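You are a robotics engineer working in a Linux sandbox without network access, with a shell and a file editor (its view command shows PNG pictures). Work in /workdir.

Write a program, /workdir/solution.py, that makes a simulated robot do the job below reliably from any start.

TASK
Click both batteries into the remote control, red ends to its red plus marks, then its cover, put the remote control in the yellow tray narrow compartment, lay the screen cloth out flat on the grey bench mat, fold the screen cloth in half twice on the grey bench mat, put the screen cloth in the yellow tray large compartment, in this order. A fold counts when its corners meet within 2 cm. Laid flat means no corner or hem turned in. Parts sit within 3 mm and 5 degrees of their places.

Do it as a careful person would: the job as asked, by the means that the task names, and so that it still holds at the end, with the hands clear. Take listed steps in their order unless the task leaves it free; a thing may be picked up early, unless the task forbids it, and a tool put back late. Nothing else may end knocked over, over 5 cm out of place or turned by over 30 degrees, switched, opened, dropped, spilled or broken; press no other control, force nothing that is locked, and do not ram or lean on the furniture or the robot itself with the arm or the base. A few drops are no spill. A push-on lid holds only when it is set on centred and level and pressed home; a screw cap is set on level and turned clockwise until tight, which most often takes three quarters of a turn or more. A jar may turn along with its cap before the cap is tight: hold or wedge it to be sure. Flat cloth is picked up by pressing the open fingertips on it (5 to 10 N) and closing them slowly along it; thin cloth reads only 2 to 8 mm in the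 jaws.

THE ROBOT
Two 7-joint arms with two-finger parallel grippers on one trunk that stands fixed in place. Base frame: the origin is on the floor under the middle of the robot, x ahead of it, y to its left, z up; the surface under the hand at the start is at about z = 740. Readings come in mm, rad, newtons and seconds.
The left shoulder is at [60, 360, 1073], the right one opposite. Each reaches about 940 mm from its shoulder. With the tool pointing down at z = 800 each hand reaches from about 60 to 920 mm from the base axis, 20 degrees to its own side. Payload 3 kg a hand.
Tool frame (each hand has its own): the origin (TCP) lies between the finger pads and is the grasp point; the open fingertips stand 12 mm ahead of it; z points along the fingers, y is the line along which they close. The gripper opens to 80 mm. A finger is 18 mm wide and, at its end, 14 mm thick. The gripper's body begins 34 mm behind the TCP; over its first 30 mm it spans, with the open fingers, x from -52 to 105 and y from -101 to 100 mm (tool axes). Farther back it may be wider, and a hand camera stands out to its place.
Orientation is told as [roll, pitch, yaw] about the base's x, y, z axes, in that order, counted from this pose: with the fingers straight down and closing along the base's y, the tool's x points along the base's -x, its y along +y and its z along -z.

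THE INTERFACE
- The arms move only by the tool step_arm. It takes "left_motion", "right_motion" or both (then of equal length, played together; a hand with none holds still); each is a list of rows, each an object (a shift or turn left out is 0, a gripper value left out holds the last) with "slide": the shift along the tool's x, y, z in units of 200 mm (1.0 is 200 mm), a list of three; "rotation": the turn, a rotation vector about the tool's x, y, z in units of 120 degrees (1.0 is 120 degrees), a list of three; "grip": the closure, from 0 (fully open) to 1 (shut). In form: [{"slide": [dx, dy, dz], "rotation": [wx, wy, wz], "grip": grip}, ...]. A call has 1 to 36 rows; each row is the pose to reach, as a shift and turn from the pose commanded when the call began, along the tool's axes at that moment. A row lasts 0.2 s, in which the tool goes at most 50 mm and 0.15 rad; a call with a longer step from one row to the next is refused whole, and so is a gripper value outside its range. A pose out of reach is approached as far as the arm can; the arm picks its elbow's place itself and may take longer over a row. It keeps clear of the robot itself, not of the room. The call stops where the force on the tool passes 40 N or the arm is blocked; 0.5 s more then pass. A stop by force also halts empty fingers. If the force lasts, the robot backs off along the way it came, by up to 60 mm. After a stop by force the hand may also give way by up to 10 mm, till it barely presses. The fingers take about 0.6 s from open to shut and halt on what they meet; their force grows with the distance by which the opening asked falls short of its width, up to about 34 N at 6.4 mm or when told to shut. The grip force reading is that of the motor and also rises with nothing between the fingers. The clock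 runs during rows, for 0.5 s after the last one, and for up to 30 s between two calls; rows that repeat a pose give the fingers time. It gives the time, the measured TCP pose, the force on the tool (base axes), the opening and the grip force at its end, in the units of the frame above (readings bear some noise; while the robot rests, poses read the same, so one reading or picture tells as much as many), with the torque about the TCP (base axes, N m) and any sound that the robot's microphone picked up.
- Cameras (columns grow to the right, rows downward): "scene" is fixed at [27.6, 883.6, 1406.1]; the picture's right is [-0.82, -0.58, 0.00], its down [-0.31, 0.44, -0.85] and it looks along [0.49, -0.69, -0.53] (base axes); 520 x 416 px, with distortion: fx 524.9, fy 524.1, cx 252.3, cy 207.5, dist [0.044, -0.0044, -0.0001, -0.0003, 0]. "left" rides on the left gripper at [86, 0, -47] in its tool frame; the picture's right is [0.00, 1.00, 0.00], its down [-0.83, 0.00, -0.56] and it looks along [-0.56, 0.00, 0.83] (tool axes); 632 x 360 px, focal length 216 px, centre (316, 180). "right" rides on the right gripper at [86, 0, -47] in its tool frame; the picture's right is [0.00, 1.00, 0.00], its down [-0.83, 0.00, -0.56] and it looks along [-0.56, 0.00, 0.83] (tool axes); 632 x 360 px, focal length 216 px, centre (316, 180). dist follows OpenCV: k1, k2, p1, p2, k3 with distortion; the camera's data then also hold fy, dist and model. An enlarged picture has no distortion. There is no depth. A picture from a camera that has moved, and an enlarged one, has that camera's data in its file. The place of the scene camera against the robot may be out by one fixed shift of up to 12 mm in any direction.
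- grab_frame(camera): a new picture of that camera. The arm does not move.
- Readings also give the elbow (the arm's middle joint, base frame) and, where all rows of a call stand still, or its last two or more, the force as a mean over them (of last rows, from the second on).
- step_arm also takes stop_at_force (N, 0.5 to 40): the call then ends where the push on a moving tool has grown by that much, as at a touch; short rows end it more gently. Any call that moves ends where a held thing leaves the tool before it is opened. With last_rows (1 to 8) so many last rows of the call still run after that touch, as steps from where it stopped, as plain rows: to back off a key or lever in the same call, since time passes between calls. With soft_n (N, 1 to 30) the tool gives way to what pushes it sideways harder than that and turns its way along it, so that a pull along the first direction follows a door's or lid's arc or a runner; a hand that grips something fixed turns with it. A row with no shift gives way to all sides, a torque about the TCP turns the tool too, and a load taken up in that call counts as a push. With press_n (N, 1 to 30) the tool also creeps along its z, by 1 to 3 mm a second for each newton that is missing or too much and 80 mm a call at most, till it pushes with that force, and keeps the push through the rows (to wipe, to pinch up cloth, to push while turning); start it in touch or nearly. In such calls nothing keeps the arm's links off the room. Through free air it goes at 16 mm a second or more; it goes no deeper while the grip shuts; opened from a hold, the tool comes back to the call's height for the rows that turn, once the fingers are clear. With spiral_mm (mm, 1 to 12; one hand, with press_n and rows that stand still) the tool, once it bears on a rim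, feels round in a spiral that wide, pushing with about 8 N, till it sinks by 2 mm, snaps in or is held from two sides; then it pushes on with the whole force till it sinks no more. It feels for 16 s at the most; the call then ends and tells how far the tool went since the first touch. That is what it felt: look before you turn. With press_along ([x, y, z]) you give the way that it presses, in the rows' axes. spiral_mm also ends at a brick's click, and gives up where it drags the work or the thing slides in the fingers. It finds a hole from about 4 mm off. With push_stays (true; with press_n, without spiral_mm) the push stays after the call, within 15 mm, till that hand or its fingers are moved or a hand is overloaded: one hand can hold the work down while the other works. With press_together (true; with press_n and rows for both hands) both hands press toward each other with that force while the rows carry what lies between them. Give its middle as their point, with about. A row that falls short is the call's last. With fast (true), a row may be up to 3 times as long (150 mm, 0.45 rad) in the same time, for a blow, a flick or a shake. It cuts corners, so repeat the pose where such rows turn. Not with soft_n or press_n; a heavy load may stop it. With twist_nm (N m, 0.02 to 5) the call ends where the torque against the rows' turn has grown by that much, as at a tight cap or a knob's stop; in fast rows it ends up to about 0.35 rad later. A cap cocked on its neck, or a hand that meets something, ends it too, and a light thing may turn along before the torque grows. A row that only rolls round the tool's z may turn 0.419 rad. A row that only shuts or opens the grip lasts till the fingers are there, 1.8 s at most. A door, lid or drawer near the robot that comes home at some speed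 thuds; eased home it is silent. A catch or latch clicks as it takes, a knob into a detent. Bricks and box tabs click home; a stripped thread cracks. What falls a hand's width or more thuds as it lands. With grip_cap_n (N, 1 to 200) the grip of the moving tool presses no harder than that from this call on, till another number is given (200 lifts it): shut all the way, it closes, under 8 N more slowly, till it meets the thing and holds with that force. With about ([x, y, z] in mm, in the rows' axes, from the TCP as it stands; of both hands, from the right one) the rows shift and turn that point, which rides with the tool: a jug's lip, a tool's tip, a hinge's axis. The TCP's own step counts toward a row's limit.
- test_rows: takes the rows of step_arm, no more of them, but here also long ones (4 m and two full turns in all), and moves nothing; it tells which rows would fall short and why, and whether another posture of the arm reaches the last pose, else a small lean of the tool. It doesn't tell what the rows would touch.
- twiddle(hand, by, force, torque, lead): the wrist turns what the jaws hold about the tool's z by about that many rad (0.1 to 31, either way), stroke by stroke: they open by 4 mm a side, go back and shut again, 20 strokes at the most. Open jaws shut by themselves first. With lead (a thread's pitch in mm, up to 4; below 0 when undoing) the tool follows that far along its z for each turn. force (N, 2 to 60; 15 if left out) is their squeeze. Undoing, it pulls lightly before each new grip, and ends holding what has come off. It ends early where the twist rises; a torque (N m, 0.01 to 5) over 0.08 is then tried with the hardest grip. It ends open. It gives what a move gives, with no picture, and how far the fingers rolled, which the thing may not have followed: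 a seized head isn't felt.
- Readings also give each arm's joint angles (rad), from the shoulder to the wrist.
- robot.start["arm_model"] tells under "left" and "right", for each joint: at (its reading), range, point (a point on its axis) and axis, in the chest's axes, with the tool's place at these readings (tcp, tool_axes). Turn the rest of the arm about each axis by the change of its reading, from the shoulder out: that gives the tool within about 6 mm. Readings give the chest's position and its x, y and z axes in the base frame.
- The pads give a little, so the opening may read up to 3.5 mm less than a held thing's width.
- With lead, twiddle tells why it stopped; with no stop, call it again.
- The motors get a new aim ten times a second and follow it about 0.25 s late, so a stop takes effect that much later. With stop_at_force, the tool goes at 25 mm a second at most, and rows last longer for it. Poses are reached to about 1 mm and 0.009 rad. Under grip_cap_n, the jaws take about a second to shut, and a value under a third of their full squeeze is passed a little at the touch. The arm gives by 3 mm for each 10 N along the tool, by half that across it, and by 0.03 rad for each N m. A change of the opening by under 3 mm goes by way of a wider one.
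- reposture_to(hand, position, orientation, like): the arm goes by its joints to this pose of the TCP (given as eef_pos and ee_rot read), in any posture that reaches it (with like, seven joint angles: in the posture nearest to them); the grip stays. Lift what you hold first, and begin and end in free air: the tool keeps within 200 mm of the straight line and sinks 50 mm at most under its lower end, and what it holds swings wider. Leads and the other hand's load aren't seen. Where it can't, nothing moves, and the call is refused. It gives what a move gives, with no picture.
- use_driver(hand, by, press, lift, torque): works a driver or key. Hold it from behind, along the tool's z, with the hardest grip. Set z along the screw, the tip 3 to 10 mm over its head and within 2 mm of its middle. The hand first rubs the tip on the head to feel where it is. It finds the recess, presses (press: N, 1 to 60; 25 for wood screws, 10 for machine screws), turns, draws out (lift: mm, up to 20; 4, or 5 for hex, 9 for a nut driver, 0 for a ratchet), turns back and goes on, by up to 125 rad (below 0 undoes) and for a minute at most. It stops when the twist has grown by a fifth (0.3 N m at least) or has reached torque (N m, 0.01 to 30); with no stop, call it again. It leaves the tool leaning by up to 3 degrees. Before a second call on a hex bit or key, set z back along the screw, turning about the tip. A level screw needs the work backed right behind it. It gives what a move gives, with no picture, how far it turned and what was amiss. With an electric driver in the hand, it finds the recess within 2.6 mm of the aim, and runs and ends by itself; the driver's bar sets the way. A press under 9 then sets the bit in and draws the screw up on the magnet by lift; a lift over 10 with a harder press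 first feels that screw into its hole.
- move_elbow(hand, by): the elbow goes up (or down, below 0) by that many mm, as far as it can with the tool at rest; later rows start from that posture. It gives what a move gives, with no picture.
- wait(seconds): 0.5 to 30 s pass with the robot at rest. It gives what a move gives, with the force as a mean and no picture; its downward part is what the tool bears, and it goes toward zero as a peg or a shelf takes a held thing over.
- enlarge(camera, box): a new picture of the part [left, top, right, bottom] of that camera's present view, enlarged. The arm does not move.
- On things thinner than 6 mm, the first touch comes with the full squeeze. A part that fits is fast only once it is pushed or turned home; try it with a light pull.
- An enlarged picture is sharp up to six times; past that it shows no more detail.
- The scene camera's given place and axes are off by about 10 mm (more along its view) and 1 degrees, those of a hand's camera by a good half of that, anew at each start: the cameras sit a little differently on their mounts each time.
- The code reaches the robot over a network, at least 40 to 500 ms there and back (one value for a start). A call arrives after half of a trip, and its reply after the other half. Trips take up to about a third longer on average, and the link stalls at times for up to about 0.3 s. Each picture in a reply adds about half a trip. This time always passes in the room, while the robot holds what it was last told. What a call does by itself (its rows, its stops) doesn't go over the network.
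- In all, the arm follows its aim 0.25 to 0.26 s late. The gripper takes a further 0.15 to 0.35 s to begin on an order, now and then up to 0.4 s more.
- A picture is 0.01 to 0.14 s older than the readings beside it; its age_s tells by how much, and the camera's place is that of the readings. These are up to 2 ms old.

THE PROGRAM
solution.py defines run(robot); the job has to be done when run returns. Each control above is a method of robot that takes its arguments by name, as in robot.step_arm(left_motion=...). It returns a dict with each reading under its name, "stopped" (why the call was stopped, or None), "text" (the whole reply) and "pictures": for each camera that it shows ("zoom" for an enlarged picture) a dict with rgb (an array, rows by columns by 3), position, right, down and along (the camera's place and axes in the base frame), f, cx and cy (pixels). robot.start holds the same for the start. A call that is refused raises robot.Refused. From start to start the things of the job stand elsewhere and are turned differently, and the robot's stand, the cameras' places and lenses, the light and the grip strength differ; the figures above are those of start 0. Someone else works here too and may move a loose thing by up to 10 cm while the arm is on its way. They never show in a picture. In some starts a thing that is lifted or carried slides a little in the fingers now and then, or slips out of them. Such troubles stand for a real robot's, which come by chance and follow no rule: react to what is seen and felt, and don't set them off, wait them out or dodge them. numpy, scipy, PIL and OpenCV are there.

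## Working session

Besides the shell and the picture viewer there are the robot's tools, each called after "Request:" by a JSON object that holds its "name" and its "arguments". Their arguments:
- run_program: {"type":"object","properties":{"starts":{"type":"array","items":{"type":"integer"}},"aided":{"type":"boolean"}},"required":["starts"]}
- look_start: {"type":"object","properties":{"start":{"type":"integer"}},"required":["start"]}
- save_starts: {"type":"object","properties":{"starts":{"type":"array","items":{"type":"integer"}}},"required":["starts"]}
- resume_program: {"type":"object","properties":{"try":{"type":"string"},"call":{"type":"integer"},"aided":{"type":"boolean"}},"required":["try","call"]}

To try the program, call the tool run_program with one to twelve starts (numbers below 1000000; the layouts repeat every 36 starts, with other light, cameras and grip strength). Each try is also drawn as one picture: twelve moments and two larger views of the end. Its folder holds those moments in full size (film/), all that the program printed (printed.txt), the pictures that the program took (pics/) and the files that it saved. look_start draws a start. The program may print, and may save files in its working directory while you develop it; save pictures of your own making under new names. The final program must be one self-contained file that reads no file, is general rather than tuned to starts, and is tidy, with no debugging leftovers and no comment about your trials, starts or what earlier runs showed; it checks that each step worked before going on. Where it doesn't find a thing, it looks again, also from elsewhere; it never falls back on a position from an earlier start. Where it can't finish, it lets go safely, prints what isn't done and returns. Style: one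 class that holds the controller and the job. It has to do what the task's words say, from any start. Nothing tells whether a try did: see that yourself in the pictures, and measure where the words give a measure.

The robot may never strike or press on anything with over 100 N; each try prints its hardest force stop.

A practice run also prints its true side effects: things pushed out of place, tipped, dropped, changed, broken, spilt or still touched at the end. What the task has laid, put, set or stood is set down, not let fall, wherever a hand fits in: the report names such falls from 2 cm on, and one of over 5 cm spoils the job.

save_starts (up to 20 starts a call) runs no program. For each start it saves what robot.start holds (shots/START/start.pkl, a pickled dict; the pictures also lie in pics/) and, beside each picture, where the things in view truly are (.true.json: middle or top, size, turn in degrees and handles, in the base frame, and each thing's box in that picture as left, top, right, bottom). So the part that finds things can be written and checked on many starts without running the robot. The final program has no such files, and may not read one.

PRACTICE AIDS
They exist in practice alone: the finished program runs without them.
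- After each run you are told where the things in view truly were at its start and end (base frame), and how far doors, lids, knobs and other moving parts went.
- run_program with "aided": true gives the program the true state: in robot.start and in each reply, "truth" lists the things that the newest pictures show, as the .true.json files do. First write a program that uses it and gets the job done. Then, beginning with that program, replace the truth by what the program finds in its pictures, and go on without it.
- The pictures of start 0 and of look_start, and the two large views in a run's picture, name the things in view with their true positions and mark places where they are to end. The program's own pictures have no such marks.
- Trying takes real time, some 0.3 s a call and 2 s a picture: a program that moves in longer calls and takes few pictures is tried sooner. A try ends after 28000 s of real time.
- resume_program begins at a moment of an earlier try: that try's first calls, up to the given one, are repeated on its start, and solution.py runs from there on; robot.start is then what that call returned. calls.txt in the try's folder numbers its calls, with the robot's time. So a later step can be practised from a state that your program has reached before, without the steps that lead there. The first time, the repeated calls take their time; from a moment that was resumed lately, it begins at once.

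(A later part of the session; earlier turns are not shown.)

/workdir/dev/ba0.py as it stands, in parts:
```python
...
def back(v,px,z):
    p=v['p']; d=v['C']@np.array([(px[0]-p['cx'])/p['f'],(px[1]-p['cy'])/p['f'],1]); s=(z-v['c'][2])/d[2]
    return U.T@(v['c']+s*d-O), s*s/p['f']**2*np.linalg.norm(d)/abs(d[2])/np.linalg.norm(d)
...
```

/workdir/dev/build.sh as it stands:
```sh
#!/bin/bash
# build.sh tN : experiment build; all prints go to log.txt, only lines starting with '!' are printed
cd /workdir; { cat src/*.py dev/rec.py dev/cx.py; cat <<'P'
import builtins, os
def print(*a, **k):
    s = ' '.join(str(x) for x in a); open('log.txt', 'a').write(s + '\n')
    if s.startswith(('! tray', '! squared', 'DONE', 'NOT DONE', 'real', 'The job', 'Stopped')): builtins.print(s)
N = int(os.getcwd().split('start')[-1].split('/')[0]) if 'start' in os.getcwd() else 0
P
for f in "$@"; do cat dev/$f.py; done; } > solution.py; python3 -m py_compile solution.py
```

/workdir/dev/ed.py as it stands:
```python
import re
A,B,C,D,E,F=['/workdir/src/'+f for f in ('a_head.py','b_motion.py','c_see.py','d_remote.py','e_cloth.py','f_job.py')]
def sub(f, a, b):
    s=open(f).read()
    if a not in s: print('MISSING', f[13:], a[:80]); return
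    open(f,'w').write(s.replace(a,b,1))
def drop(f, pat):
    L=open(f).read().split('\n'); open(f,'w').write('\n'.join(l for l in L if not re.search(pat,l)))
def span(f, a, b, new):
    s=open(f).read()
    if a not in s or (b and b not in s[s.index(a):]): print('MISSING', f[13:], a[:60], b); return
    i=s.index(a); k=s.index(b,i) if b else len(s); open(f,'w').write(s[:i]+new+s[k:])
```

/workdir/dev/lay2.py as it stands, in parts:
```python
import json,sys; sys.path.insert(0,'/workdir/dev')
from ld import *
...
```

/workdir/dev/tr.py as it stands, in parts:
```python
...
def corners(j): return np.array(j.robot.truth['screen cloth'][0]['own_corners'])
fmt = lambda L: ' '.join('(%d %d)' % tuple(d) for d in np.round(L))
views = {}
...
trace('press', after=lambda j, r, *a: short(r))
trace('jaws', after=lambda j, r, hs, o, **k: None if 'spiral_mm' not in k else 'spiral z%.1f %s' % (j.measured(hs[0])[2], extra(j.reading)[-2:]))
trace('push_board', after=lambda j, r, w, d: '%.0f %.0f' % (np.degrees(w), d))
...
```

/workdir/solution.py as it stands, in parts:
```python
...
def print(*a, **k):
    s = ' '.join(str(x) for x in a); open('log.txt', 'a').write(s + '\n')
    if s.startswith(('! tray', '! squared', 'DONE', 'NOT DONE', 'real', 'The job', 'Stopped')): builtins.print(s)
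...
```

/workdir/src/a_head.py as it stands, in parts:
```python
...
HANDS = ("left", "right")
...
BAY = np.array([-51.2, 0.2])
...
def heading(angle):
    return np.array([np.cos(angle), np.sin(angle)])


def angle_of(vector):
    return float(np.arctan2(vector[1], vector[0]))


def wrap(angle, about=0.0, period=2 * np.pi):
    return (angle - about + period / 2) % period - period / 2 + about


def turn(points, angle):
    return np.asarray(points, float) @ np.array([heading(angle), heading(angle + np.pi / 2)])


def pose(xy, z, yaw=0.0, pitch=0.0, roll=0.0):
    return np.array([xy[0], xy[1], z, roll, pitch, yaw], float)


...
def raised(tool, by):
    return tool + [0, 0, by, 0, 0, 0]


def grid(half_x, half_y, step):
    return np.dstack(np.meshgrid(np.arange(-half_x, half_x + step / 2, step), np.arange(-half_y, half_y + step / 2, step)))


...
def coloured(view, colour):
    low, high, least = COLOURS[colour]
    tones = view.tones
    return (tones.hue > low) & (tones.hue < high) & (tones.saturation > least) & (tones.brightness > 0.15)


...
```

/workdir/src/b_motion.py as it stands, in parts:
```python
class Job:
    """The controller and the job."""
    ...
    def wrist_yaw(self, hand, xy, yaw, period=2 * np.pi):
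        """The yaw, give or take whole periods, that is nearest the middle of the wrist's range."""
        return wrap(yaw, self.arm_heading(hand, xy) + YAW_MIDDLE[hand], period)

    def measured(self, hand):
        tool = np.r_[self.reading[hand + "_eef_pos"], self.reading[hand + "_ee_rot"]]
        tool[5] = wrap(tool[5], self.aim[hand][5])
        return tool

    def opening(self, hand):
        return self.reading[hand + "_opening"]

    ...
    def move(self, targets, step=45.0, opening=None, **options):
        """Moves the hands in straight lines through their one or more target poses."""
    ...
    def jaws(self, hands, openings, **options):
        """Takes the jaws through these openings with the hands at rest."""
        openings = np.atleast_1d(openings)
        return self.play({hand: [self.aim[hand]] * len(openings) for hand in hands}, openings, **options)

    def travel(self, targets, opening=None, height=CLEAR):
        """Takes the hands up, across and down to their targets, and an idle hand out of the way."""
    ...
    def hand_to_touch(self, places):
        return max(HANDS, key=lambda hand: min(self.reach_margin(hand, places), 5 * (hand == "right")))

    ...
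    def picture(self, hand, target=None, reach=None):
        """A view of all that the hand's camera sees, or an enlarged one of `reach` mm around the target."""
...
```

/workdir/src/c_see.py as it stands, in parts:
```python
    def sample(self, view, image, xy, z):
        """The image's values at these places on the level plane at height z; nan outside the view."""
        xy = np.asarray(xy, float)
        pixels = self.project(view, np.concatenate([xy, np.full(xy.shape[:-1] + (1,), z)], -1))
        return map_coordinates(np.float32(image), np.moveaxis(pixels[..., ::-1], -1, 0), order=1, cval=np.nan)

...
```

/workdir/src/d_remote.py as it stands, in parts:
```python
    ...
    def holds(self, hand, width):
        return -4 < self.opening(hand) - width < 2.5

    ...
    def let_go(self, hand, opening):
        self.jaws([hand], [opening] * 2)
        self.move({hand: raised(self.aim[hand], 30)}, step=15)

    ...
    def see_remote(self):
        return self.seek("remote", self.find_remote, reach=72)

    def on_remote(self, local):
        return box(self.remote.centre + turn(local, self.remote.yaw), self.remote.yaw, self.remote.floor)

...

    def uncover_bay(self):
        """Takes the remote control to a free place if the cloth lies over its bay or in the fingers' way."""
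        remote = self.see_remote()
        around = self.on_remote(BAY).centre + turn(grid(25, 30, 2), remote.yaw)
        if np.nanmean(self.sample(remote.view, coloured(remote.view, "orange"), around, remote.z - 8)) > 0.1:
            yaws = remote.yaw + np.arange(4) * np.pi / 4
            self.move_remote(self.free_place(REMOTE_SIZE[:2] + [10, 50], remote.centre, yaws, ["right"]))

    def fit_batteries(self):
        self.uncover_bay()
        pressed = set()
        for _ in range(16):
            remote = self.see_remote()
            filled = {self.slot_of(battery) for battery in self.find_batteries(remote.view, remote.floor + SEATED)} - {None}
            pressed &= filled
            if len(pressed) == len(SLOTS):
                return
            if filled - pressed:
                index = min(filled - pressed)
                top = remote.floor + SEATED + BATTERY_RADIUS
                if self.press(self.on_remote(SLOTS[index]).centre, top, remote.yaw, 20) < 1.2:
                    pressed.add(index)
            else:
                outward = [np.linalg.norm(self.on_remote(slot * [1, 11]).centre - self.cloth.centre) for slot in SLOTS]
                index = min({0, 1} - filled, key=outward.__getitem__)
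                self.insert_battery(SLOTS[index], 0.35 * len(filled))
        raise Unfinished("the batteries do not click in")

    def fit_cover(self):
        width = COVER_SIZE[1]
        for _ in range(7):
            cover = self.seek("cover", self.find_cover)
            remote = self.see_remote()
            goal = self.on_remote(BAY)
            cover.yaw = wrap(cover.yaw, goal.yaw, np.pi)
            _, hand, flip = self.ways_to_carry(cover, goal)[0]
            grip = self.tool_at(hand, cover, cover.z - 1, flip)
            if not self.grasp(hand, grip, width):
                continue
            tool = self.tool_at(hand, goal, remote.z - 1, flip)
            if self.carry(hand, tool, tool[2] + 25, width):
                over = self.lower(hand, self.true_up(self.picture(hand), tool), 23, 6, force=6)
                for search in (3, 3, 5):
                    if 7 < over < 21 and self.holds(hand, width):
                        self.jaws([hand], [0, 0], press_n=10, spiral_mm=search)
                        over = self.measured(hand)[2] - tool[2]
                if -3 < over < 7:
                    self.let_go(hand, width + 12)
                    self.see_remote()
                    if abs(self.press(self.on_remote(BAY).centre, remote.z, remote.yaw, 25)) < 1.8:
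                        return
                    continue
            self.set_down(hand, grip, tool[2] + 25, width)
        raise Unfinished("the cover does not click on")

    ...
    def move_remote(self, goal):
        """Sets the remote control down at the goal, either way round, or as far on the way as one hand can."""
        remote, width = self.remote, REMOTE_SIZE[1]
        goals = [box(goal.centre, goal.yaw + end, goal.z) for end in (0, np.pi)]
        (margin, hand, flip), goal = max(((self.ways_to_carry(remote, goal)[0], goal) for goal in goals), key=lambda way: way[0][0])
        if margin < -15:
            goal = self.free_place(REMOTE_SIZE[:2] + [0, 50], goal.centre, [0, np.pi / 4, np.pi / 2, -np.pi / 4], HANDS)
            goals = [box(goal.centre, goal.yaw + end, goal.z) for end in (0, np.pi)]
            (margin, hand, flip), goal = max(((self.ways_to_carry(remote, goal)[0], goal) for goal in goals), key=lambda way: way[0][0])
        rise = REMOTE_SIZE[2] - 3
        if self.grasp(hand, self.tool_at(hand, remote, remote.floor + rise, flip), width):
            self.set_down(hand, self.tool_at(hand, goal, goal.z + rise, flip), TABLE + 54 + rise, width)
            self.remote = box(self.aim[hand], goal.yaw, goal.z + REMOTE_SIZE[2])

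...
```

```bash
cd /workdir; cat > /tmp/e3.py <<'E'
import sys; sys.path.insert(0,'/workdir/dev')
from ed import *
span(D,'    def uncover_bay','    def fit_batteries','''    def uncover_bay(self):
        """Where a wrinkle of the cloth lies over the bay, lifts it back."""
        for _ in range(4):
            remote = self.see_remote()
            around = (self.on_remote(BAY).centre + turn(grid(25, 26, 2), remote.yaw)).reshape(-1, 2)
            covered = self.sample(remote.view, coloured(remote.view, "orange"), around, remote.z) > 0.5
            if covered.mean() < 0.05:
                return
            way = wrap(remote.yaw, angle_of(self.cloth.centre - around.mean(0)), np.pi / 2)
            place = around[covered].mean(0) + 32 * heading(way)
            hand = self.hand_to_touch(place)
            tool = pose(place, remote.z - 8, self.wrist_yaw(hand, place, way, np.pi))
            self.travel({hand: raised(tool, 45)}, opening=60)
            self.move({hand: tool}, step=10, stop_at_force=6)
            self.jaws([hand], [0, 0])
            self.move({hand: [tool + np.r_[shift * heading(way), lift, 0, 0, 0] for shift, lift in ((0, 25), (45, 25), (45, 8))]},
                      step=10)
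            self.let_go(hand, 60)

''')
span(D,'                for search in (3, 3, 5):','                if -3 < over < 7:','''                before = np.inf
                while 7 < over < min(21, before - 1) and self.holds(hand, width):
                    self.jaws([hand], [0, 0], press_n=10, spiral_mm=3)
                    before, over = over + 3 * (before == np.inf), self.measured(hand)[2] - tool[2]
''')
sub(D,'''                before = np.inf
                while 7 < over < min(21, before - 1) and self.holds(hand, width):
                    self.jaws([hand], [0, 0], press_n=10, spiral_mm=3)
                    before, over = over + 3 * (before == np.inf), self.measured(hand)[2] - tool[2]
''','''                before = 24
                while 7 < over < before - 2.5 and self.holds(hand, width):
                    self.jaws([hand], [0, 0], press_n=10, spiral_mm=3)
                    before, over = over, self.measured(hand)[2] - tool[2]
''')
sub(D,'TABLE + 54 + rise','TABLE + 48 + rise')
E
python3 /tmp/e3.py; sed -i "s/'spiral z%.1f %s' % (j.measured(hs\[0\])\[2\], extra(j.reading)\[-2:\])/'spiral z%.1f' % j.measured(hs[0])[2]/" dev/tr.py
cat > dev/t8.py <<'E'
V = dict(hover=[0.3, 0.0, 0.8][N // 36 % 3])
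_fold = Job.fold
def _move(j, targets, step=45.0, **k):
    r = _mv(j, targets, step, **k); t = list(targets.values())
    if step == 15 and len(t) == 2 and np.ndim(t[0]) == 1 and t[0][2] == 785 and 'strip' in views:
        views['2low'] = [j.picture(h) for h in HANDS]; K = corners(j)
        print('  low', fmt((K[[0, 3, 2, 1]] - K.mean(0))[:, :2]), [j.opening(h) for h in HANDS])
    return r
_mv = Job.move; Job.move = _move
E
dev/build.sh tr t8
```

```text
(no output)
```

Request:
{"name": "run_program", "arguments": {"starts": [1750,1761,1746,1730,1787,1764,1768,1795,1809,1821,1816,1827], "aided": true}}

```text
start 1750: the program ran to its end; ended at 633 s after 323 calls; force stops 0; side effects: none; picture: runs/059_start1750/film.png
truly, at the start (base frame, mm): remote control middle [511.0, 41.0, 762.0], turned -18.0 degrees; battery middle [547.0, -39.0, 755.0], turned -19.0 degrees; battery middle [535.0, -73.0, 755.0], turned 161.0 degrees; battery cover middle [437.0, -20.0, 757.0], turned -25.0 degrees; yellow tray narrow compartment top [581.0, 542.0, 744.0], turned -76.0 degrees; screen cloth middle [487.0, 172.0, 754.0], its own corners [[381.0, 55.0, 743.0], [590.0, 77.0, 741.0], [587.0, 278.0, 744.0], [368.0, 259.0, 742.0]], 44% lying open; grey bench mat top [480.0, 210.0, 740.0], turned 0.0 degrees; yellow tray large compartment top [432.0, 504.0, 744.0], turned -76.0 degrees; remote board middle [497.0, 2.0, 745.0], turned -109.0 degrees; red loom middle [570.0, -336.0, 743.0]; yellow loom middle [670.0, -336.0, 743.0]; yellow tray middle [475.0, 515.0, 752.0], turned -76.0 degrees
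truly, at the end (base frame, mm): remote control middle [581.0, 546.0, 757.0], turned 104.0 degrees; screen cloth middle [428.0, 506.0, 755.0], its own corners [[514.0, 469.0, 753.0], [526.0, 460.0, 756.0], [526.0, 456.0, 755.0], [509.0, 483.0, 745.0]], 24% lying open; grey bench mat top [480.0, 210.0, 740.0], turned 0.0 degrees; yellow tray middle [476.0, 515.0, 752.0], turned -76.0 degrees; red plug middle [547.0, -418.0, 745.0], turned -85.0 degrees; red plug middle [593.0, -418.0, 745.0], turned -95.0 degrees; red loom middle [570.0, -336.0, 743.0]; yellow plug middle [647.0, -418.0, 745.0], turned -76.0 degrees; yellow loom middle [670.0, -336.0, 743.0]; yellow plug middle [693.0, -418.0, 745.0], turned -109.0 degrees; pilot bulb middle [550.0, 710.0, 765.0], turned -90.0 degrees; control knob middle [595.0, 710.0, 756.0], turned -40.0 degrees; fuse cap middle [647.0, 720.0, 761.0], turned -90.0 degrees; control knob middle [597.0, 755.0, 756.0], turned -125.0 degrees; screening can middle [700.0, 707.0, 778.0], turned -90.0 degrees
! squared (-8 -6) (-11 9) (10 -4) (9 1) max 25 [166. 158.]
! tray (-5 -1) (-16 9) (12 -6) (10 -2) max 32 [167. 156.]
The job is done.

start 1761: the program ran to its end; ended at 760 s after 354 calls; force stops 1, the hardest at 40 N; side effects: none; picture: runs/059_start1761/film.png
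truly, at the start (base frame, mm): remote control middle [435.0, -72.0, 763.0], turned 58.0 degrees; battery middle [510.0, -51.0, 755.0], turned 56.0 degrees; battery middle [540.0, -71.0, 755.0], turned -124.0 degrees; battery cover middle [465.0, -153.0, 757.0], turned 51.0 degrees; yellow tray narrow compartment top [660.0, 404.0, 744.0], turned -72.0 degrees; screen cloth middle [521.0, 71.0, 753.0], its own corners [[422.0, -55.0, 749.0], [629.0, -21.0, 741.0], [615.0, 182.0, 743.0], [398.0, 151.0, 742.0]], 44% lying open; grey bench mat top [480.0, 111.0, 740.0], turned 0.0 degrees; yellow tray large compartment top [514.0, 356.0, 744.0], turned -72.0 degrees; remote board middle [458.0, -89.0, 745.0], turned -33.0 degrees; red loom middle [570.0, -436.0, 743.0]; yellow loom middle [670.0, -436.0, 743.0]; red plug middle [547.0, -518.0, 745.0], turned -85.0 degrees; red plug middle [593.0, -518.0, 745.0], turned -95.0 degrees; yellow tray middle [556.0, 370.0, 752.0], turned -72.0 degrees; yellow plug middle [647.0, -518.0, 745.0], turned -76.0 degrees; yellow plug middle [693.0, -518.0, 745.0], turned -109.0 degrees
truly, at the end (base frame, mm): remote control middle [663.0, 402.0, 757.0], turned 108.0 degrees; battery cover middle [679.0, 354.0, 762.0], turned 108.0 degrees; yellow tray narrow compartment top [661.0, 404.0, 744.0], turned -72.0 degrees; screen cloth middle [525.0, 372.0, 760.0], its own corners [[598.0, 321.0, 745.0], [612.0, 319.0, 751.0], [611.0, 314.0, 745.0], [597.0, 329.0, 745.0]], 21% lying open; grey bench mat top [480.0, 111.0, 740.0], turned 0.0 degrees; yellow tray large compartment top [515.0, 357.0, 744.0], turned -72.0 degrees; yellow tray middle [558.0, 370.0, 752.0], turned -72.0 degrees; red loom middle [570.0, -436.0, 743.0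]; red plug middle [547.0, -518.0, 745.0], turned -85.0 degrees; red plug middle [593.0, -518.0, 745.0], turned -95.0 degrees; pilot bulb middle [550.0, 610.0, 765.0], turned -90.0 degrees; control knob middle [595.0, 610.0, 756.0], turned -40.0 degrees; yellow plug middle [647.0, -518.0, 745.0], turned -76.0 degrees; yellow loom middle [670.0, -436.0, 743.0]; control knob middle [597.0, 655.0, 756.0], turned -125.0 degrees; fuse cap middle [647.0, 620.0, 761.0], turned -90.0 degrees
! squared (-6 0) (-13 -4) (10 0) (9 4) max 23 [154. 162.]
! tray (-5 -4) (-11 1) (9 -1) (7 4) max 21 [168. 152.]
The job is done.

start 1746: the program ran to its end; ended at 470 s after 278 calls; force stops 1, the hardest at 40 N; side effects: none; picture: runs/059_start1746/film.png
truly, at the start (base frame, mm): remote control middle [487.0, -90.0, 762.0], turned 73.0 degrees; battery middle [577.0, -45.0, 755.0], turned 70.0 degrees; battery middle [611.0, -58.0, 755.0], turned -110.0 degrees; battery cover middle [555.0, -155.0, 757.0], turned 64.0 degrees; yellow tray narrow compartment top [693.0, 364.0, 744.0], turned -96.0 degrees; screen cloth middle [608.0, 92.0, 754.0], its own corners [[510.0, -32.0, 749.0], [718.0, 3.0, 741.0], [701.0, 204.0, 744.0], [485.0, 171.0, 742.0]], 43% lying open; grey bench mat top [530.0, 111.0, 740.0], turned 0.0 degrees; yellow tray large compartment top [540.0, 380.0, 744.0], turned -96.0 degrees; yellow tray middle [584.0, 375.0, 752.0], turned -96.0 degrees; red loom middle [620.0, -436.0, 743.0]; yellow loom middle [720.0, -436.0, 743.0]; remote board middle [535.0, -94.0, 745.0], turned -20.0 degrees; red plug middle [597.0, -518.0, 745.0], turned -85.0 degrees; red plug middle [643.0, -518.0, 745.0], turned -95.0 degrees; yellow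 plug middle [697.0, -518.0, 745.0], turned -76.0 degrees; yellow plug middle [743.0, -518.0, 745.0], turned -109.0 degrees
truly, at the end (base frame, mm): remote control middle [688.0, 366.0, 757.0], turned 84.0 degrees; battery cover middle [683.0, 316.0, 762.0], turned 84.0 degrees; screen cloth middle [539.0, 373.0, 760.0], its own corners [[595.0, 308.0, 745.0], [612.0, 300.0, 755.0], [613.0, 290.0, 753.0], [603.0, 308.0, 745.0]], 22% lying open; grey bench mat top [530.0, 111.0, 740.0], turned 0.0 degrees; yellow tray middle [580.0, 375.0, 752.0], turned -96.0 degrees; red plug middle [597.0, -518.0, 745.0], turned -85.0 degrees; red loom middle [620.0, -436.0, 743.0]; pilot bulb middle [600.0, 610.0, 765.0], turned -90.0 degrees; red plug middle [643.0, -518.0, 745.0], turned -95.0 degrees; control knob middle [645.0, 610.0, 756.0], turned -40.0 degrees; yellow plug middle [697.0, -518.0, 745.0], turned -76.0 degrees; yellow loom middle [720.0, -436.0, 743.0]; control knob middle [647.0, 655.0, 756.0], turned -125.0 degrees; fuse cap middle [697.0, 620.0, 761.0], turned -90.0 degrees; yellow plug middle [743.0, -518.0, 745.0], turned -109.0 degrees; fittings board middle [675.0, 655.0, 750.0], turned -90.0 degrees
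! squared (-11 1) (-4 -6) (10 -1) (5 6) max 22 [169. 152.]
! tray (-12 -4) (-7 2) (13 -2) (5 4) max 25 [166. 142.]
The job is done.

start 1730: the program ran to its end; ended at 572 s after 298 calls; force stops 0; side effects: none; picture: runs/059_start1730/film.png
truly, at the start (base frame, mm): remote control middle [400.0, -142.0, 761.0], turned 94.0 degrees; battery middle [461.0, -78.0, 755.0], turned 94.0 degrees; battery middle [497.0, -76.0, 755.0], turned -86.0 degrees; battery cover middle [485.0, -187.0, 757.0], turned 88.0 degrees; yellow tray narrow compartment top [612.0, 410.0, 744.0], turned -67.0 degrees; screen cloth middle [517.0, 98.0, 753.0], its own corners [[454.0, -44.0, 755.0], [645.0, 40.0, 741.0], [579.0, 229.0, 743.0], [378.0, 142.0, 742.0]], 43% lying open; grey bench mat top [480.0, 111.0, 740.0], turned 0.0 degrees; yellow tray large compartment top [471.0, 351.0, 744.0], turned -67.0 degrees; red loom middle [570.0, -436.0, 743.0]; yellow tray middle [512.0, 368.0, 752.0], turned -67.0 degrees; yellow loom middle [670.0, -436.0, 743.0]; red plug middle [593.0, -518.0, 745.0], turned -95.0 degrees; red plug middle [547.0, -518.0, 745.0], turned -85.0 degrees; yellow plug middle [647.0, -518.0, 745.0], turned -76.0 degrees; yellow plug middle [693.0, -518.0, 745.0], turned -109.0 degrees; remote board middle [442.0, -139.0, 745.0], turned 4.0 degrees
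truly, at the end (base frame, mm): remote control middle [614.0, 410.0, 757.0], turned 112.0 degrees; battery cover middle [633.0, 364.0, 762.0], turned 112.0 degrees; yellow tray narrow compartment top [613.0, 410.0, 744.0], turned -67.0 degrees; screen cloth middle [481.0, 360.0, 761.0], its own corners [[555.0, 309.0, 758.0], [573.0, 314.0, 754.0], [575.0, 310.0, 753.0], [560.0, 318.0, 751.0]], 21% lying open; grey bench mat top [480.0, 111.0, 740.0], turned 0.0 degrees; yellow tray middle [512.0, 369.0, 752.0], turned -67.0 degrees; red loom middle [570.0, -436.0, 743.0]; red plug middle [547.0, -518.0, 745.0], turned -85.0 degrees; red plug middle [593.0, -518.0, 745.0], turned -95.0 degrees; pilot bulb middle [550.0, 610.0, 765.0], turned -90.0 degrees; control knob middle [595.0, 610.0, 756.0], turned -40.0 degrees; yellow plug middle [647.0, -518.0, 745.0], turned -76.0 degrees; yellow loom middle [670.0, -436.0, 743.0]; control knob middle [597.0, 655.0, 756.0], turned -125.0 degrees; fuse cap middle [647.0, 620.0, 761.0], turned -90.0 degrees; yellow plug middle [693.0, -518.0, 745.0], turned -109.0 degrees
! squared (-1 -1) (-10 1) (6 -2) (5 2) max 16 [160. 155.]
! tray (-7 -9) (-8 1) (9 2) (6 5) max 20 [160. 141.]
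The job is done.

start 1787: the program ran to its end; ended at 500 s after 250 calls; force stops 3, the hardest at 40 N; side effects: none; picture: runs/059_start1787/film.png
truly, at the start (base frame, mm): remote control middle [421.0, -209.0, 762.0], turned 83.0 degrees; battery middle [492.0, -157.0, 756.0], turned 83.0 degrees; battery middle [528.0, -161.0, 756.0], turned -97.0 degrees; battery cover middle [496.0, -268.0, 757.0], turned 77.0 degrees; yellow tray narrow compartment top [645.0, 284.0, 744.0], turned -101.0 degrees; screen cloth middle [464.0, -16.0, 753.0], its own corners [[365.0, -138.0, 741.0], [573.0, -104.0, 741.0], [558.0, 92.0, 744.0], [342.0, 63.0, 742.0]], 42% lying open; grey bench mat top [480.0, 10.0, 740.0], turned 0.0 degrees; yellow tray large compartment top [494.0, 312.0, 744.0], turned -101.0 degrees; remote board middle [463.0, -214.0, 746.0], turned -7.0 degrees; red loom middle [570.0, -536.0, 743.0]; yellow tray middle [538.0, 304.0, 752.0], turned -101.0 degrees; yellow loom middle [670.0, -536.0, 743.0]; red plug middle [547.0, -618.0, 745.0], turned -85.0 degrees; red plug middle [593.0, -618.0, 745.0], turned -95.0 degrees; yellow plug middle [647.0, -618.0, 745.0], turned -76.0 degrees
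truly, at the end (base frame, mm): remote control middle [646.0, 284.0, 757.0], turned 79.0 degrees; battery cover middle [637.0, 235.0, 762.0], turned 79.0 degrees; yellow tray narrow compartment top [645.0, 284.0, 744.0], turned -101.0 degrees; screen cloth middle [507.0, 308.0, 757.0], its own corners [[556.0, 229.0, 745.0], [551.0, 219.0, 752.0], [553.0, 216.0, 749.0], [548.0, 218.0, 745.0]], 22% lying open; grey bench mat top [480.0, 10.0, 740.0], turned 0.0 degrees; yellow tray large compartment top [494.0, 312.0, 744.0], turned -101.0 degrees; pilot bulb middle [550.0, 510.0, 765.0], turned -90.0 degrees; control knob middle [595.0, 510.0, 756.0], turned -40.0 degrees; yellow tray middle [538.0, 304.0, 752.0], turned -101.0 degrees; red loom middle [570.0, -536.0, 743.0]; remote board middle [465.0, -217.0, 745.0], turned -7.0 degrees; red plug middle [547.0, -618.0, 745.0], turned -85.0 degrees; fuse cap middle [647.0, 520.0, 761.0], turned -90.0 degrees; fittings board middle [625.0, 555.0, 750.0], turned -90.0 degrees; red plug middle [593.0, -618.0, 745.0], turned -95.0 degrees; screening can middle [700.0, 507.0, 778.0], turned -90.0 degrees
! squared (-4 9) (2 -3) (3 0) (-2 -5) max 15 [164. 149.]
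! tray (-6 7) (1 -5) (4 -1) (1 -2) max 14 [157. 146.]
The job is done.

start 1764: the program ran to its end; ended at 644 s after 317 calls; force stops 1, the hardest at 40 N; side effects: none; picture: runs/059_start1764/film.png
truly, at the start (base frame, mm): remote control middle [347.0, -201.0, 761.0], turned 64.0 degrees; battery middle [432.0, -175.0, 755.0], turned 64.0 degrees; battery middle [464.0, -191.0, 755.0], turned -116.0 degrees; battery cover middle [399.0, -281.0, 757.0], turned 58.0 degrees; yellow tray narrow compartment top [576.0, 400.0, 744.0], turned -78.0 degrees; screen cloth middle [505.0, 73.0, 753.0], its own corners [[396.0, -41.0, 741.0], [606.0, -24.0, 741.0], [606.0, 174.0, 743.0], [389.0, 161.0, 742.0]], 43% lying open; grey bench mat top [480.0, 111.0, 740.0], turned 0.0 degrees; yellow tray large compartment top [426.0, 368.0, 744.0], turned -78.0 degrees; red loom middle [570.0, -436.0, 743.0]; yellow loom middle [670.0, -436.0, 743.0]; yellow tray middle [469.0, 378.0, 752.0], turned -78.0 degrees; red plug middle [547.0, -518.0, 745.0], turned -85.0 degrees; red plug middle [593.0, -518.0, 745.0], turned -95.0 degrees; remote board middle [385.0, -219.0, 745.0], turned -26.0 degrees; yellow plug middle [647.0, -518.0, 745.0], turned -76.0 degrees; yellow plug middle [693.0, -518.0, 745.0], turned -109.0 degrees
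truly, at the end (base frame, mm): remote control middle [573.0, 399.0, 757.0], turned 102.0 degrees; battery cover middle [583.0, 350.0, 762.0], turned 102.0 degrees; yellow tray narrow compartment top [574.0, 400.0, 744.0], turned -78.0 degrees; screen cloth middle [434.0, 369.0, 759.0], its own corners [[516.0, 307.0, 745.0], [517.0, 306.0, 772.0], [512.0, 311.0, 760.0], [510.0, 318.0, 751.0]], 21% lying open; grey bench mat top [480.0, 111.0, 740.0], turned 0.0 degrees; yellow tray large compartment top [424.0, 368.0, 744.0], turned -78.0 degrees; yellow tray middle [467.0, 377.0, 752.0], turned -78.0 degrees; red loom middle [570.0, -436.0, 743.0]; red plug middle [547.0, -518.0, 745.0], turned -85.0 degrees; red plug middle [593.0, -518.0, 745.0], turned -95.0 degrees; pilot bulb middle [550.0, 610.0, 765.0], turned -90.0 degrees; remote board middle [385.0, -219.0, 745.0], turned -26.0 degrees; control knob middle [595.0, 610.0, 756.0], turned -40.0 degrees; yellow plug middle [647.0, -518.0, 745.0], turned -76.0 degrees; yellow loom middle [670.0, -436.0, 743.0]; control knob middle [597.0, 655.0, 756.0], turned -125.0 degrees
! squared (3 -2) (-4 7) (-1 -3) (3 -2) max 12 [161. 157.]
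! tray (4 -2) (-7 4) (-2 -1) (5 -2) max 14 [159. 154.]
The job is done.

start 1768: the program ran to its end; ended at 696 s after 345 calls; force stops 0; side effects: none; picture: runs/059_start1768/film.png
truly, at the start (base frame, mm): remote control middle [530.0, -159.0, 761.0], turned -171.0 degrees; battery middle [461.0, -104.0, 755.0], turned -171.0 degrees; battery middle [455.0, -69.0, 755.0], turned 9.0 degrees; battery cover middle [567.0, -70.0, 757.0], turned -177.0 degrees; yellow tray narrow compartment top [600.0, 368.0, 744.0], turned -86.0 degrees; screen cloth middle [520.0, 115.0, 753.0], its own corners [[443.0, -22.0, 741.0], [642.0, 47.0, 741.0], [593.0, 239.0, 744.0], [385.0, 172.0, 742.0]], 43% lying open; grey bench mat top [480.0, 111.0, 740.0], turned 0.0 degrees; yellow tray large compartment top [446.0, 358.0, 744.0], turned -86.0 degrees; yellow tray middle [491.0, 361.0, 752.0], turned -86.0 degrees; remote board middle [524.0, -117.0, 745.0], turned 99.0 degrees; red loom middle [570.0, -436.0, 743.0]; red plug middle [547.0, -518.0, 745.0], turned -85.0 degrees; yellow loom middle [670.0, -436.0, 743.0]; red plug middle [593.0, -518.0, 745.0], turned -95.0 degrees; yellow plug middle [647.0, -518.0, 745.0], turned -76.0 degrees; pilot bulb middle [550.0, 610.0, 765.0], turned -90.0 degrees
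truly, at the end (base frame, mm): remote control middle [600.0, 371.0, 757.0], turned 94.0 degrees; battery cover middle [603.0, 321.0, 762.0], turned 94.0 degrees; yellow tray narrow compartment top [600.0, 368.0, 744.0], turned -86.0 degrees; screen cloth middle [459.0, 287.0, 760.0], its own corners [[530.0, 204.0, 741.0], [524.0, 297.0, 745.0], [526.0, 284.0, 745.0], [530.0, 196.0, 741.0]], 23% lying open; grey bench mat top [480.0, 111.0, 740.0], turned 0.0 degrees; yellow tray middle [491.0, 361.0, 752.0], turned -86.0 degrees; remote board middle [527.0, -125.0, 745.0], turned 99.0 degrees; pilot bulb middle [550.0, 610.0, 765.0], turned -90.0 degrees; control knob middle [595.0, 610.0, 756.0], turned -40.0 degrees; control knob middle [597.0, 655.0, 756.0], turned -125.0 degrees; fuse cap middle [647.0, 620.0, 761.0], turned -90.0 degrees; fittings board middle [625.0, 655.0, 750.0], turned -90.0 degrees; screening can middle [700.0, 607.0, 778.0], turned -90.0 degrees; control knob middle [595.0, 700.0, 756.0], turned -70.0 degrees
! squared (-12 -29) (-7 -20) (12 20) (8 29) max 61 [173. 160.]
! tray (23 -35) (27 -42) (-21 33) (-29 43) max 101 [217. 137.]
The job is done.

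start 1795: the program ran to its end; ended at 328 s after 197 calls; force stops 12, the hardest at 51 N; side effects: none; picture: runs/059_start1795/film.png
truly, at the start (base frame, mm): remote control middle [446.0, -407.0, 761.0], turned -122.0 degrees; battery middle [360.0, -424.0, 755.0], turned -122.0 degrees; battery middle [329.0, -404.0, 755.0], turned 58.0 degrees; battery cover middle [404.0, -321.0, 757.0], turned -128.0 degrees; yellow tray narrow compartment top [628.0, 348.0, 744.0], turned -70.0 degrees; screen cloth middle [531.0, -23.0, 753.0], its own corners [[419.0, -133.0, 741.0], [629.0, -123.0, 741.0], [636.0, 75.0, 744.0], [418.0, 70.0, 742.0]], 44% lying open; grey bench mat top [480.0, 10.0, 740.0], turned 0.0 degrees; yellow tray large compartment top [485.0, 295.0, 744.0], turned -70.0 degrees; remote board middle [411.0, -385.0, 745.0], turned 148.0 degrees; red loom middle [570.0, -536.0, 743.0]; red plug middle [547.0, -618.0, 745.0], turned -85.0 degrees; red plug middle [593.0, -618.0, 745.0], turned -95.0 degrees; yellow loom middle [670.0, -536.0, 743.0]; yellow plug middle [647.0, -618.0, 745.0], turned -76.0 degrees; yellow plug middle [693.0, -618.0, 745.0], turned -109.0 degrees
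truly, at the end (base frame, mm): remote control middle [448.0, -405.0, 761.0], turned -122.0 degrees; battery middle [467.0, -358.0, 764.0], turned -122.0 degrees; battery middle [329.0, -404.0, 755.0], turned 58.0 degrees; battery cover middle [404.0, -321.0, 757.0], turned -128.0 degrees; yellow tray narrow compartment top [628.0, 348.0, 744.0], turned -70.0 degrees; screen cloth middle [531.0, -23.0, 753.0], its own corners [[419.0, -133.0, 741.0], [629.0, -123.0, 741.0], [636.0, 75.0, 744.0], [418.0, 70.0, 742.0]], 44% lying open; grey bench mat top [480.0, 10.0, 740.0], turned 0.0 degrees; yellow tray large compartment top [485.0, 295.0, 744.0], turned -70.0 degrees; remote board middle [411.0, -385.0, 745.0], turned 148.0 degrees; pilot bulb middle [550.0, 510.0, 765.0], turned -90.0 degrees; red loom middle [570.0, -536.0, 743.0]; yellow tray middle [526.0, 310.0, 752.0], turned -70.0 degrees; control knob middle [595.0, 510.0, 756.0], turned -40.0 degrees; cartridge fuse middle [550.0, 600.0, 764.0], turned -90.0 degrees; control knob middle [597.0, 555.0, 756.0], turned -125.0 degrees; fuse cap middle [647.0, 520.0, 761.0], turned -90.0 degrees
Stopped: the battery is not to be found. Not done: clicking in the batteries; clicking on the cover; putting the remote control in the tray; laying out and folding the cloth; putting the cloth in the tray; leaving the board at its place.

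start 1809: the program ran to its end; ended at 438 s after 254 calls; force stops 1, the hardest at 40 N; side effects: none; picture: runs/059_start1809/film.png
truly, at the start (base frame, mm): remote control middle [352.0, -166.0, 761.0], turned 126.0 degrees; battery middle [370.0, -79.0, 755.0], turned 126.0 degrees; battery middle [399.0, -58.0, 755.0], turned -54.0 degrees; battery cover middle [448.0, -158.0, 757.0], turned 120.0 degrees; yellow tray narrow compartment top [571.0, 355.0, 744.0], turned -94.0 degrees; screen cloth middle [531.0, 130.0, 753.0], its own corners [[410.0, 30.0, 741.0], [620.0, 22.0, 741.0], [645.0, 218.0, 744.0], [427.0, 232.0, 742.0]], 43% lying open; grey bench mat top [480.0, 111.0, 740.0], turned 0.0 degrees; yellow tray large compartment top [418.0, 365.0, 744.0], turned -94.0 degrees; remote board middle [386.0, -141.0, 745.0], turned 36.0 degrees; red loom middle [570.0, -436.0, 743.0]; yellow tray middle [462.0, 362.0, 752.0], turned -94.0 degrees; yellow loom middle [670.0, -436.0, 743.0]; red plug middle [547.0, -518.0, 745.0], turned -85.0 degrees; red plug middle [593.0, -518.0, 745.0], turned -95.0 degrees; yellow plug middle [647.0, -518.0, 745.0], turned -76.0 degrees; yellow plug middle [693.0, -518.0, 745.0], turned -109.0 degrees
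truly, at the end (base frame, mm): remote control middle [573.0, 357.0, 757.0], turned 86.0 degrees; battery cover middle [570.0, 307.0, 762.0], turned 86.0 degrees; yellow tray narrow compartment top [571.0, 355.0, 744.0], turned -94.0 degrees; screen cloth middle [424.0, 369.0, 758.0], its own corners [[482.0, 284.0, 750.0], [492.0, 290.0, 759.0], [480.0, 291.0, 756.0], [486.0, 298.0, 748.0]], 23% lying open; grey bench mat top [480.0, 111.0, 740.0], turned 0.0 degrees; yellow tray large compartment top [418.0, 365.0, 744.0], turned -94.0 degrees; yellow tray middle [463.0, 362.0, 752.0], turned -94.0 degrees; red loom middle [570.0, -436.0, 743.0]; red plug middle [547.0, -518.0, 745.0], turned -85.0 degrees; red plug middle [593.0, -518.0, 745.0], turned -95.0 degrees; pilot bulb middle [550.0, 610.0, 765.0], turned -90.0 degrees; control knob middle [595.0, 610.0, 756.0], turned -40.0 degrees; yellow plug middle [647.0, -518.0, 745.0], turned -76.0 degrees; yellow loom middle [670.0, -436.0, 743.0]; fuse cap middle [647.0, 620.0, 761.0], turned -90.0 degrees; yellow plug middle [693.0, -518.0, 745.0], turned -109.0 degrees
! squared (2 -2) (-4 4) (-3 -4) (4 2) max 9 [158. 162.]
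! tray (3 -7) (-5 6) (-4 -3) (5 5) max 15 [152. 154.]
The job is done.

start 1821: the program ran to its end; ended at 335 s after 199 calls; force stops 12, the hardest at 40 N; side effects: none; picture: runs/059_start1821/film.png
truly, at the start (base frame, mm): remote control middle [400.0, -198.0, 761.0], turned -81.0 degrees; battery middle [346.0, -267.0, 755.0], turned -81.0 degrees; battery middle [310.0, -273.0, 755.0], turned 99.0 degrees; battery cover middle [311.0, -161.0, 757.0], turned -87.0 degrees; yellow tray narrow compartment top [678.0, 393.0, 744.0], turned -87.0 degrees; screen cloth middle [434.0, 139.0, 753.0], its own corners [[357.0, 2.0, 741.0], [556.0, 71.0, 741.0], [507.0, 263.0, 744.0], [299.0, 196.0, 742.0]], 43% lying open; grey bench mat top [480.0, 111.0, 740.0], turned 0.0 degrees; yellow tray large compartment top [525.0, 384.0, 744.0], turned -87.0 degrees; remote board middle [359.0, -204.0, 745.0], turned -171.0 degrees; red loom middle [570.0, -436.0, 743.0]; red plug middle [547.0, -518.0, 745.0], turned -85.0 degrees; yellow loom middle [670.0, -436.0, 743.0]; red plug middle [593.0, -518.0, 745.0], turned -95.0 degrees; yellow tray middle [569.0, 387.0, 752.0], turned -87.0 degrees; yellow plug middle [647.0, -518.0, 745.0], turned -76.0 degrees; yellow plug middle [693.0, -518.0, 745.0], turned -109.0 degrees
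truly, at the end (base frame, mm): remote control middle [400.0, -198.0, 761.0], turned -81.0 degrees; battery middle [346.0, -267.0, 755.0], turned -81.0 degrees; battery middle [310.0, -273.0, 755.0], turned 99.0 degrees; battery cover middle [311.0, -161.0, 757.0], turned -87.0 degrees; yellow tray narrow compartment top [678.0, 393.0, 744.0], turned -87.0 degrees; screen cloth middle [434.0, 139.0, 753.0], its own corners [[357.0, 2.0, 741.0], [556.0, 71.0, 741.0], [507.0, 263.0, 744.0], [299.0, 196.0, 742.0]], 43% lying open; grey bench mat top [480.0, 111.0, 740.0], turned 0.0 degrees; yellow tray large compartment top [525.0, 384.0, 744.0], turned -87.0 degrees; remote board middle [359.0, -204.0, 745.0], turned -171.0 degrees; red loom middle [570.0, -436.0, 743.0]
Stopped: the batteries do not click in. Not done: clicking in the batteries; clicking on the cover; putting the remote control in the tray; laying out and folding the cloth; putting the cloth in the tray; leaving the board at its place.

start 1816: the program ran to its end; ended at 581 s after 336 calls; force stops 0; side effects: none; picture: runs/059_start1816/film.png
truly, at the start (base frame, mm): remote control middle [453.0, -298.0, 761.0], turned -89.0 degrees; battery middle [389.0, -359.0, 755.0], turned -89.0 degrees; battery middle [353.0, -360.0, 755.0], turned 91.0 degrees; battery cover middle [370.0, -249.0, 757.0], turned -95.0 degrees; yellow tray narrow compartment top [642.0, 380.0, 744.0], turned -102.0 degrees; screen cloth middle [537.0, 122.0, 753.0], its own corners [[411.0, 29.0, 741.0], [620.0, 9.0, 741.0], [655.0, 204.0, 743.0], [439.0, 229.0, 742.0]], 43% lying open; grey bench mat top [480.0, 111.0, 740.0], turned 0.0 degrees; yellow tray large compartment top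 [492.0, 413.0, 744.0], turned -102.0 degrees; remote board middle [411.0, -299.0, 745.0], turned -179.0 degrees; red loom middle [570.0, -436.0, 743.0]; red plug middle [547.0, -518.0, 745.0], turned -85.0 degrees; red plug middle [593.0, -518.0, 745.0], turned -95.0 degrees; yellow loom middle [670.0, -436.0, 743.0]; yellow plug middle [647.0, -518.0, 745.0], turned -76.0 degrees; yellow plug middle [693.0, -518.0, 745.0], turned -109.0 degrees; yellow tray middle [536.0, 403.0, 752.0], turned -102.0 degrees
truly, at the end (base frame, mm): remote control middle [454.0, -297.0, 761.0], turned -89.0 degrees; battery middle [462.0, -247.0, 764.0], turned -89.0 degrees; battery middle [354.0, -366.0, 755.0], turned 92.0 degrees; battery cover middle [370.0, -250.0, 757.0], turned -95.0 degrees; yellow tray narrow compartment top [642.0, 380.0, 744.0], turned -102.0 degrees; screen cloth middle [537.0, 122.0, 753.0], its own corners [[411.0, 29.0, 741.0], [620.0, 9.0, 741.0], [655.0, 204.0, 743.0], [439.0, 229.0, 742.0]], 43% lying open; grey bench mat top [480.0, 111.0, 740.0], turned 0.0 degrees; yellow tray large compartment top [492.0, 413.0, 744.0], turned -102.0 degrees; yellow tray middle [536.0, 403.0, 752.0], turned -102.0 degrees; remote board middle [411.0, -299.0, 745.0], turned -179.0 degrees; red loom middle [570.0, -436.0, 743.0]; red plug middle [547.0, -518.0, 745.0], turned -85.0 degrees; red plug middle [593.0, -518.0, 745.0], turned -95.0 degrees; pilot bulb middle [550.0, 610.0, 765.0], turned -90.0 degrees; control knob middle [595.0, 610.0, 756.0], turned -40.0 degrees; yellow plug middle [647.0, -518.0, 745.0], turned -76.0 degrees
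Stopped: the batteries do not click in. Not done: clicking in the batteries; clicking on the cover; putting the remote control in the tray; laying out and folding the cloth; putting the cloth in the tray; leaving the board at its place.

start 1827: the program ran to its end; ended at 668 s after 331 calls; force stops 0; side effects: none; picture: runs/059_start1827/film.png
truly, at the start (base frame, mm): remote control middle [380.0, -349.0, 761.0], turned 174.0 degrees; battery middle [327.0, -279.0, 755.0], turned 174.0 degrees; battery middle [331.0, -243.0, 755.0], turned -6.0 degrees; battery cover middle [439.0, -273.0, 757.0], turned 168.0 degrees; yellow tray narrow compartment top [678.0, 380.0, 744.0], turned -88.0 degrees; screen cloth middle [538.0, 107.0, 753.0], its own corners [[428.0, -6.0, 741.0], [638.0, 8.0, 741.0], [641.0, 206.0, 744.0], [423.0, 196.0, 742.0]], 42% lying open; grey bench mat top [480.0, 111.0, 740.0], turned 0.0 degrees; yellow tray large compartment top [524.0, 375.0, 744.0], turned -88.0 degrees; red loom middle [570.0, -436.0, 743.0]; remote board middle [384.0, -308.0, 745.0], turned 84.0 degrees; red plug middle [547.0, -518.0, 745.0], turned -85.0 degrees; red plug middle [593.0, -518.0, 745.0], turned -95.0 degrees; yellow loom middle [670.0, -436.0, 743.0]; yellow plug middle [647.0, -518.0, 745.0], turned -76.0 degrees; yellow plug middle [693.0, -518.0, 745.0], turned -109.0 degrees
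truly, at the end (base frame, mm): remote control middle [380.0, -349.0, 761.0], turned 174.0 degrees; battery middle [337.0, -279.0, 755.0], turned 173.0 degrees; battery middle [330.0, -242.0, 755.0], turned -6.0 degrees; battery cover middle [439.0, -273.0, 757.0], turned 168.0 degrees; yellow tray narrow compartment top [678.0, 380.0, 744.0], turned -88.0 degrees; screen cloth middle [538.0, 107.0, 753.0], its own corners [[428.0, -6.0, 741.0], [638.0, 8.0, 741.0], [641.0, 206.0, 744.0], [423.0, 196.0, 742.0]], 42% lying open; grey bench mat top [480.0, 111.0, 740.0], turned 0.0 degrees; yellow tray large compartment top [524.0, 375.0, 744.0], turned -88.0 degrees; remote board middle [385.0, -307.0, 745.0], turned 84.0 degrees; yellow tray middle [569.0, 376.0, 752.0], turned -88.0 degrees; red loom middle [570.0, -436.0, 743.0]; red plug middle [547.0, -518.0, 745.0], turned -85.0 degrees; pilot bulb middle [550.0, 610.0, 765.0], turned -90.0 degrees; red plug middle [593.0, -518.0, 745.0], turned -95.0 degrees; control knob middle [595.0, 610.0, 756.0], turned -40.0 degrees; yellow plug middle [647.0, -518.0, 745.0], turned -76.0 degrees
Stopped: the batteries do not click in. Not done: clicking in the batteries; clicking on the cover; putting the remote control in the tray; laying out and folding the cloth; putting the cloth in the tray; leaving the board at its place.
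```

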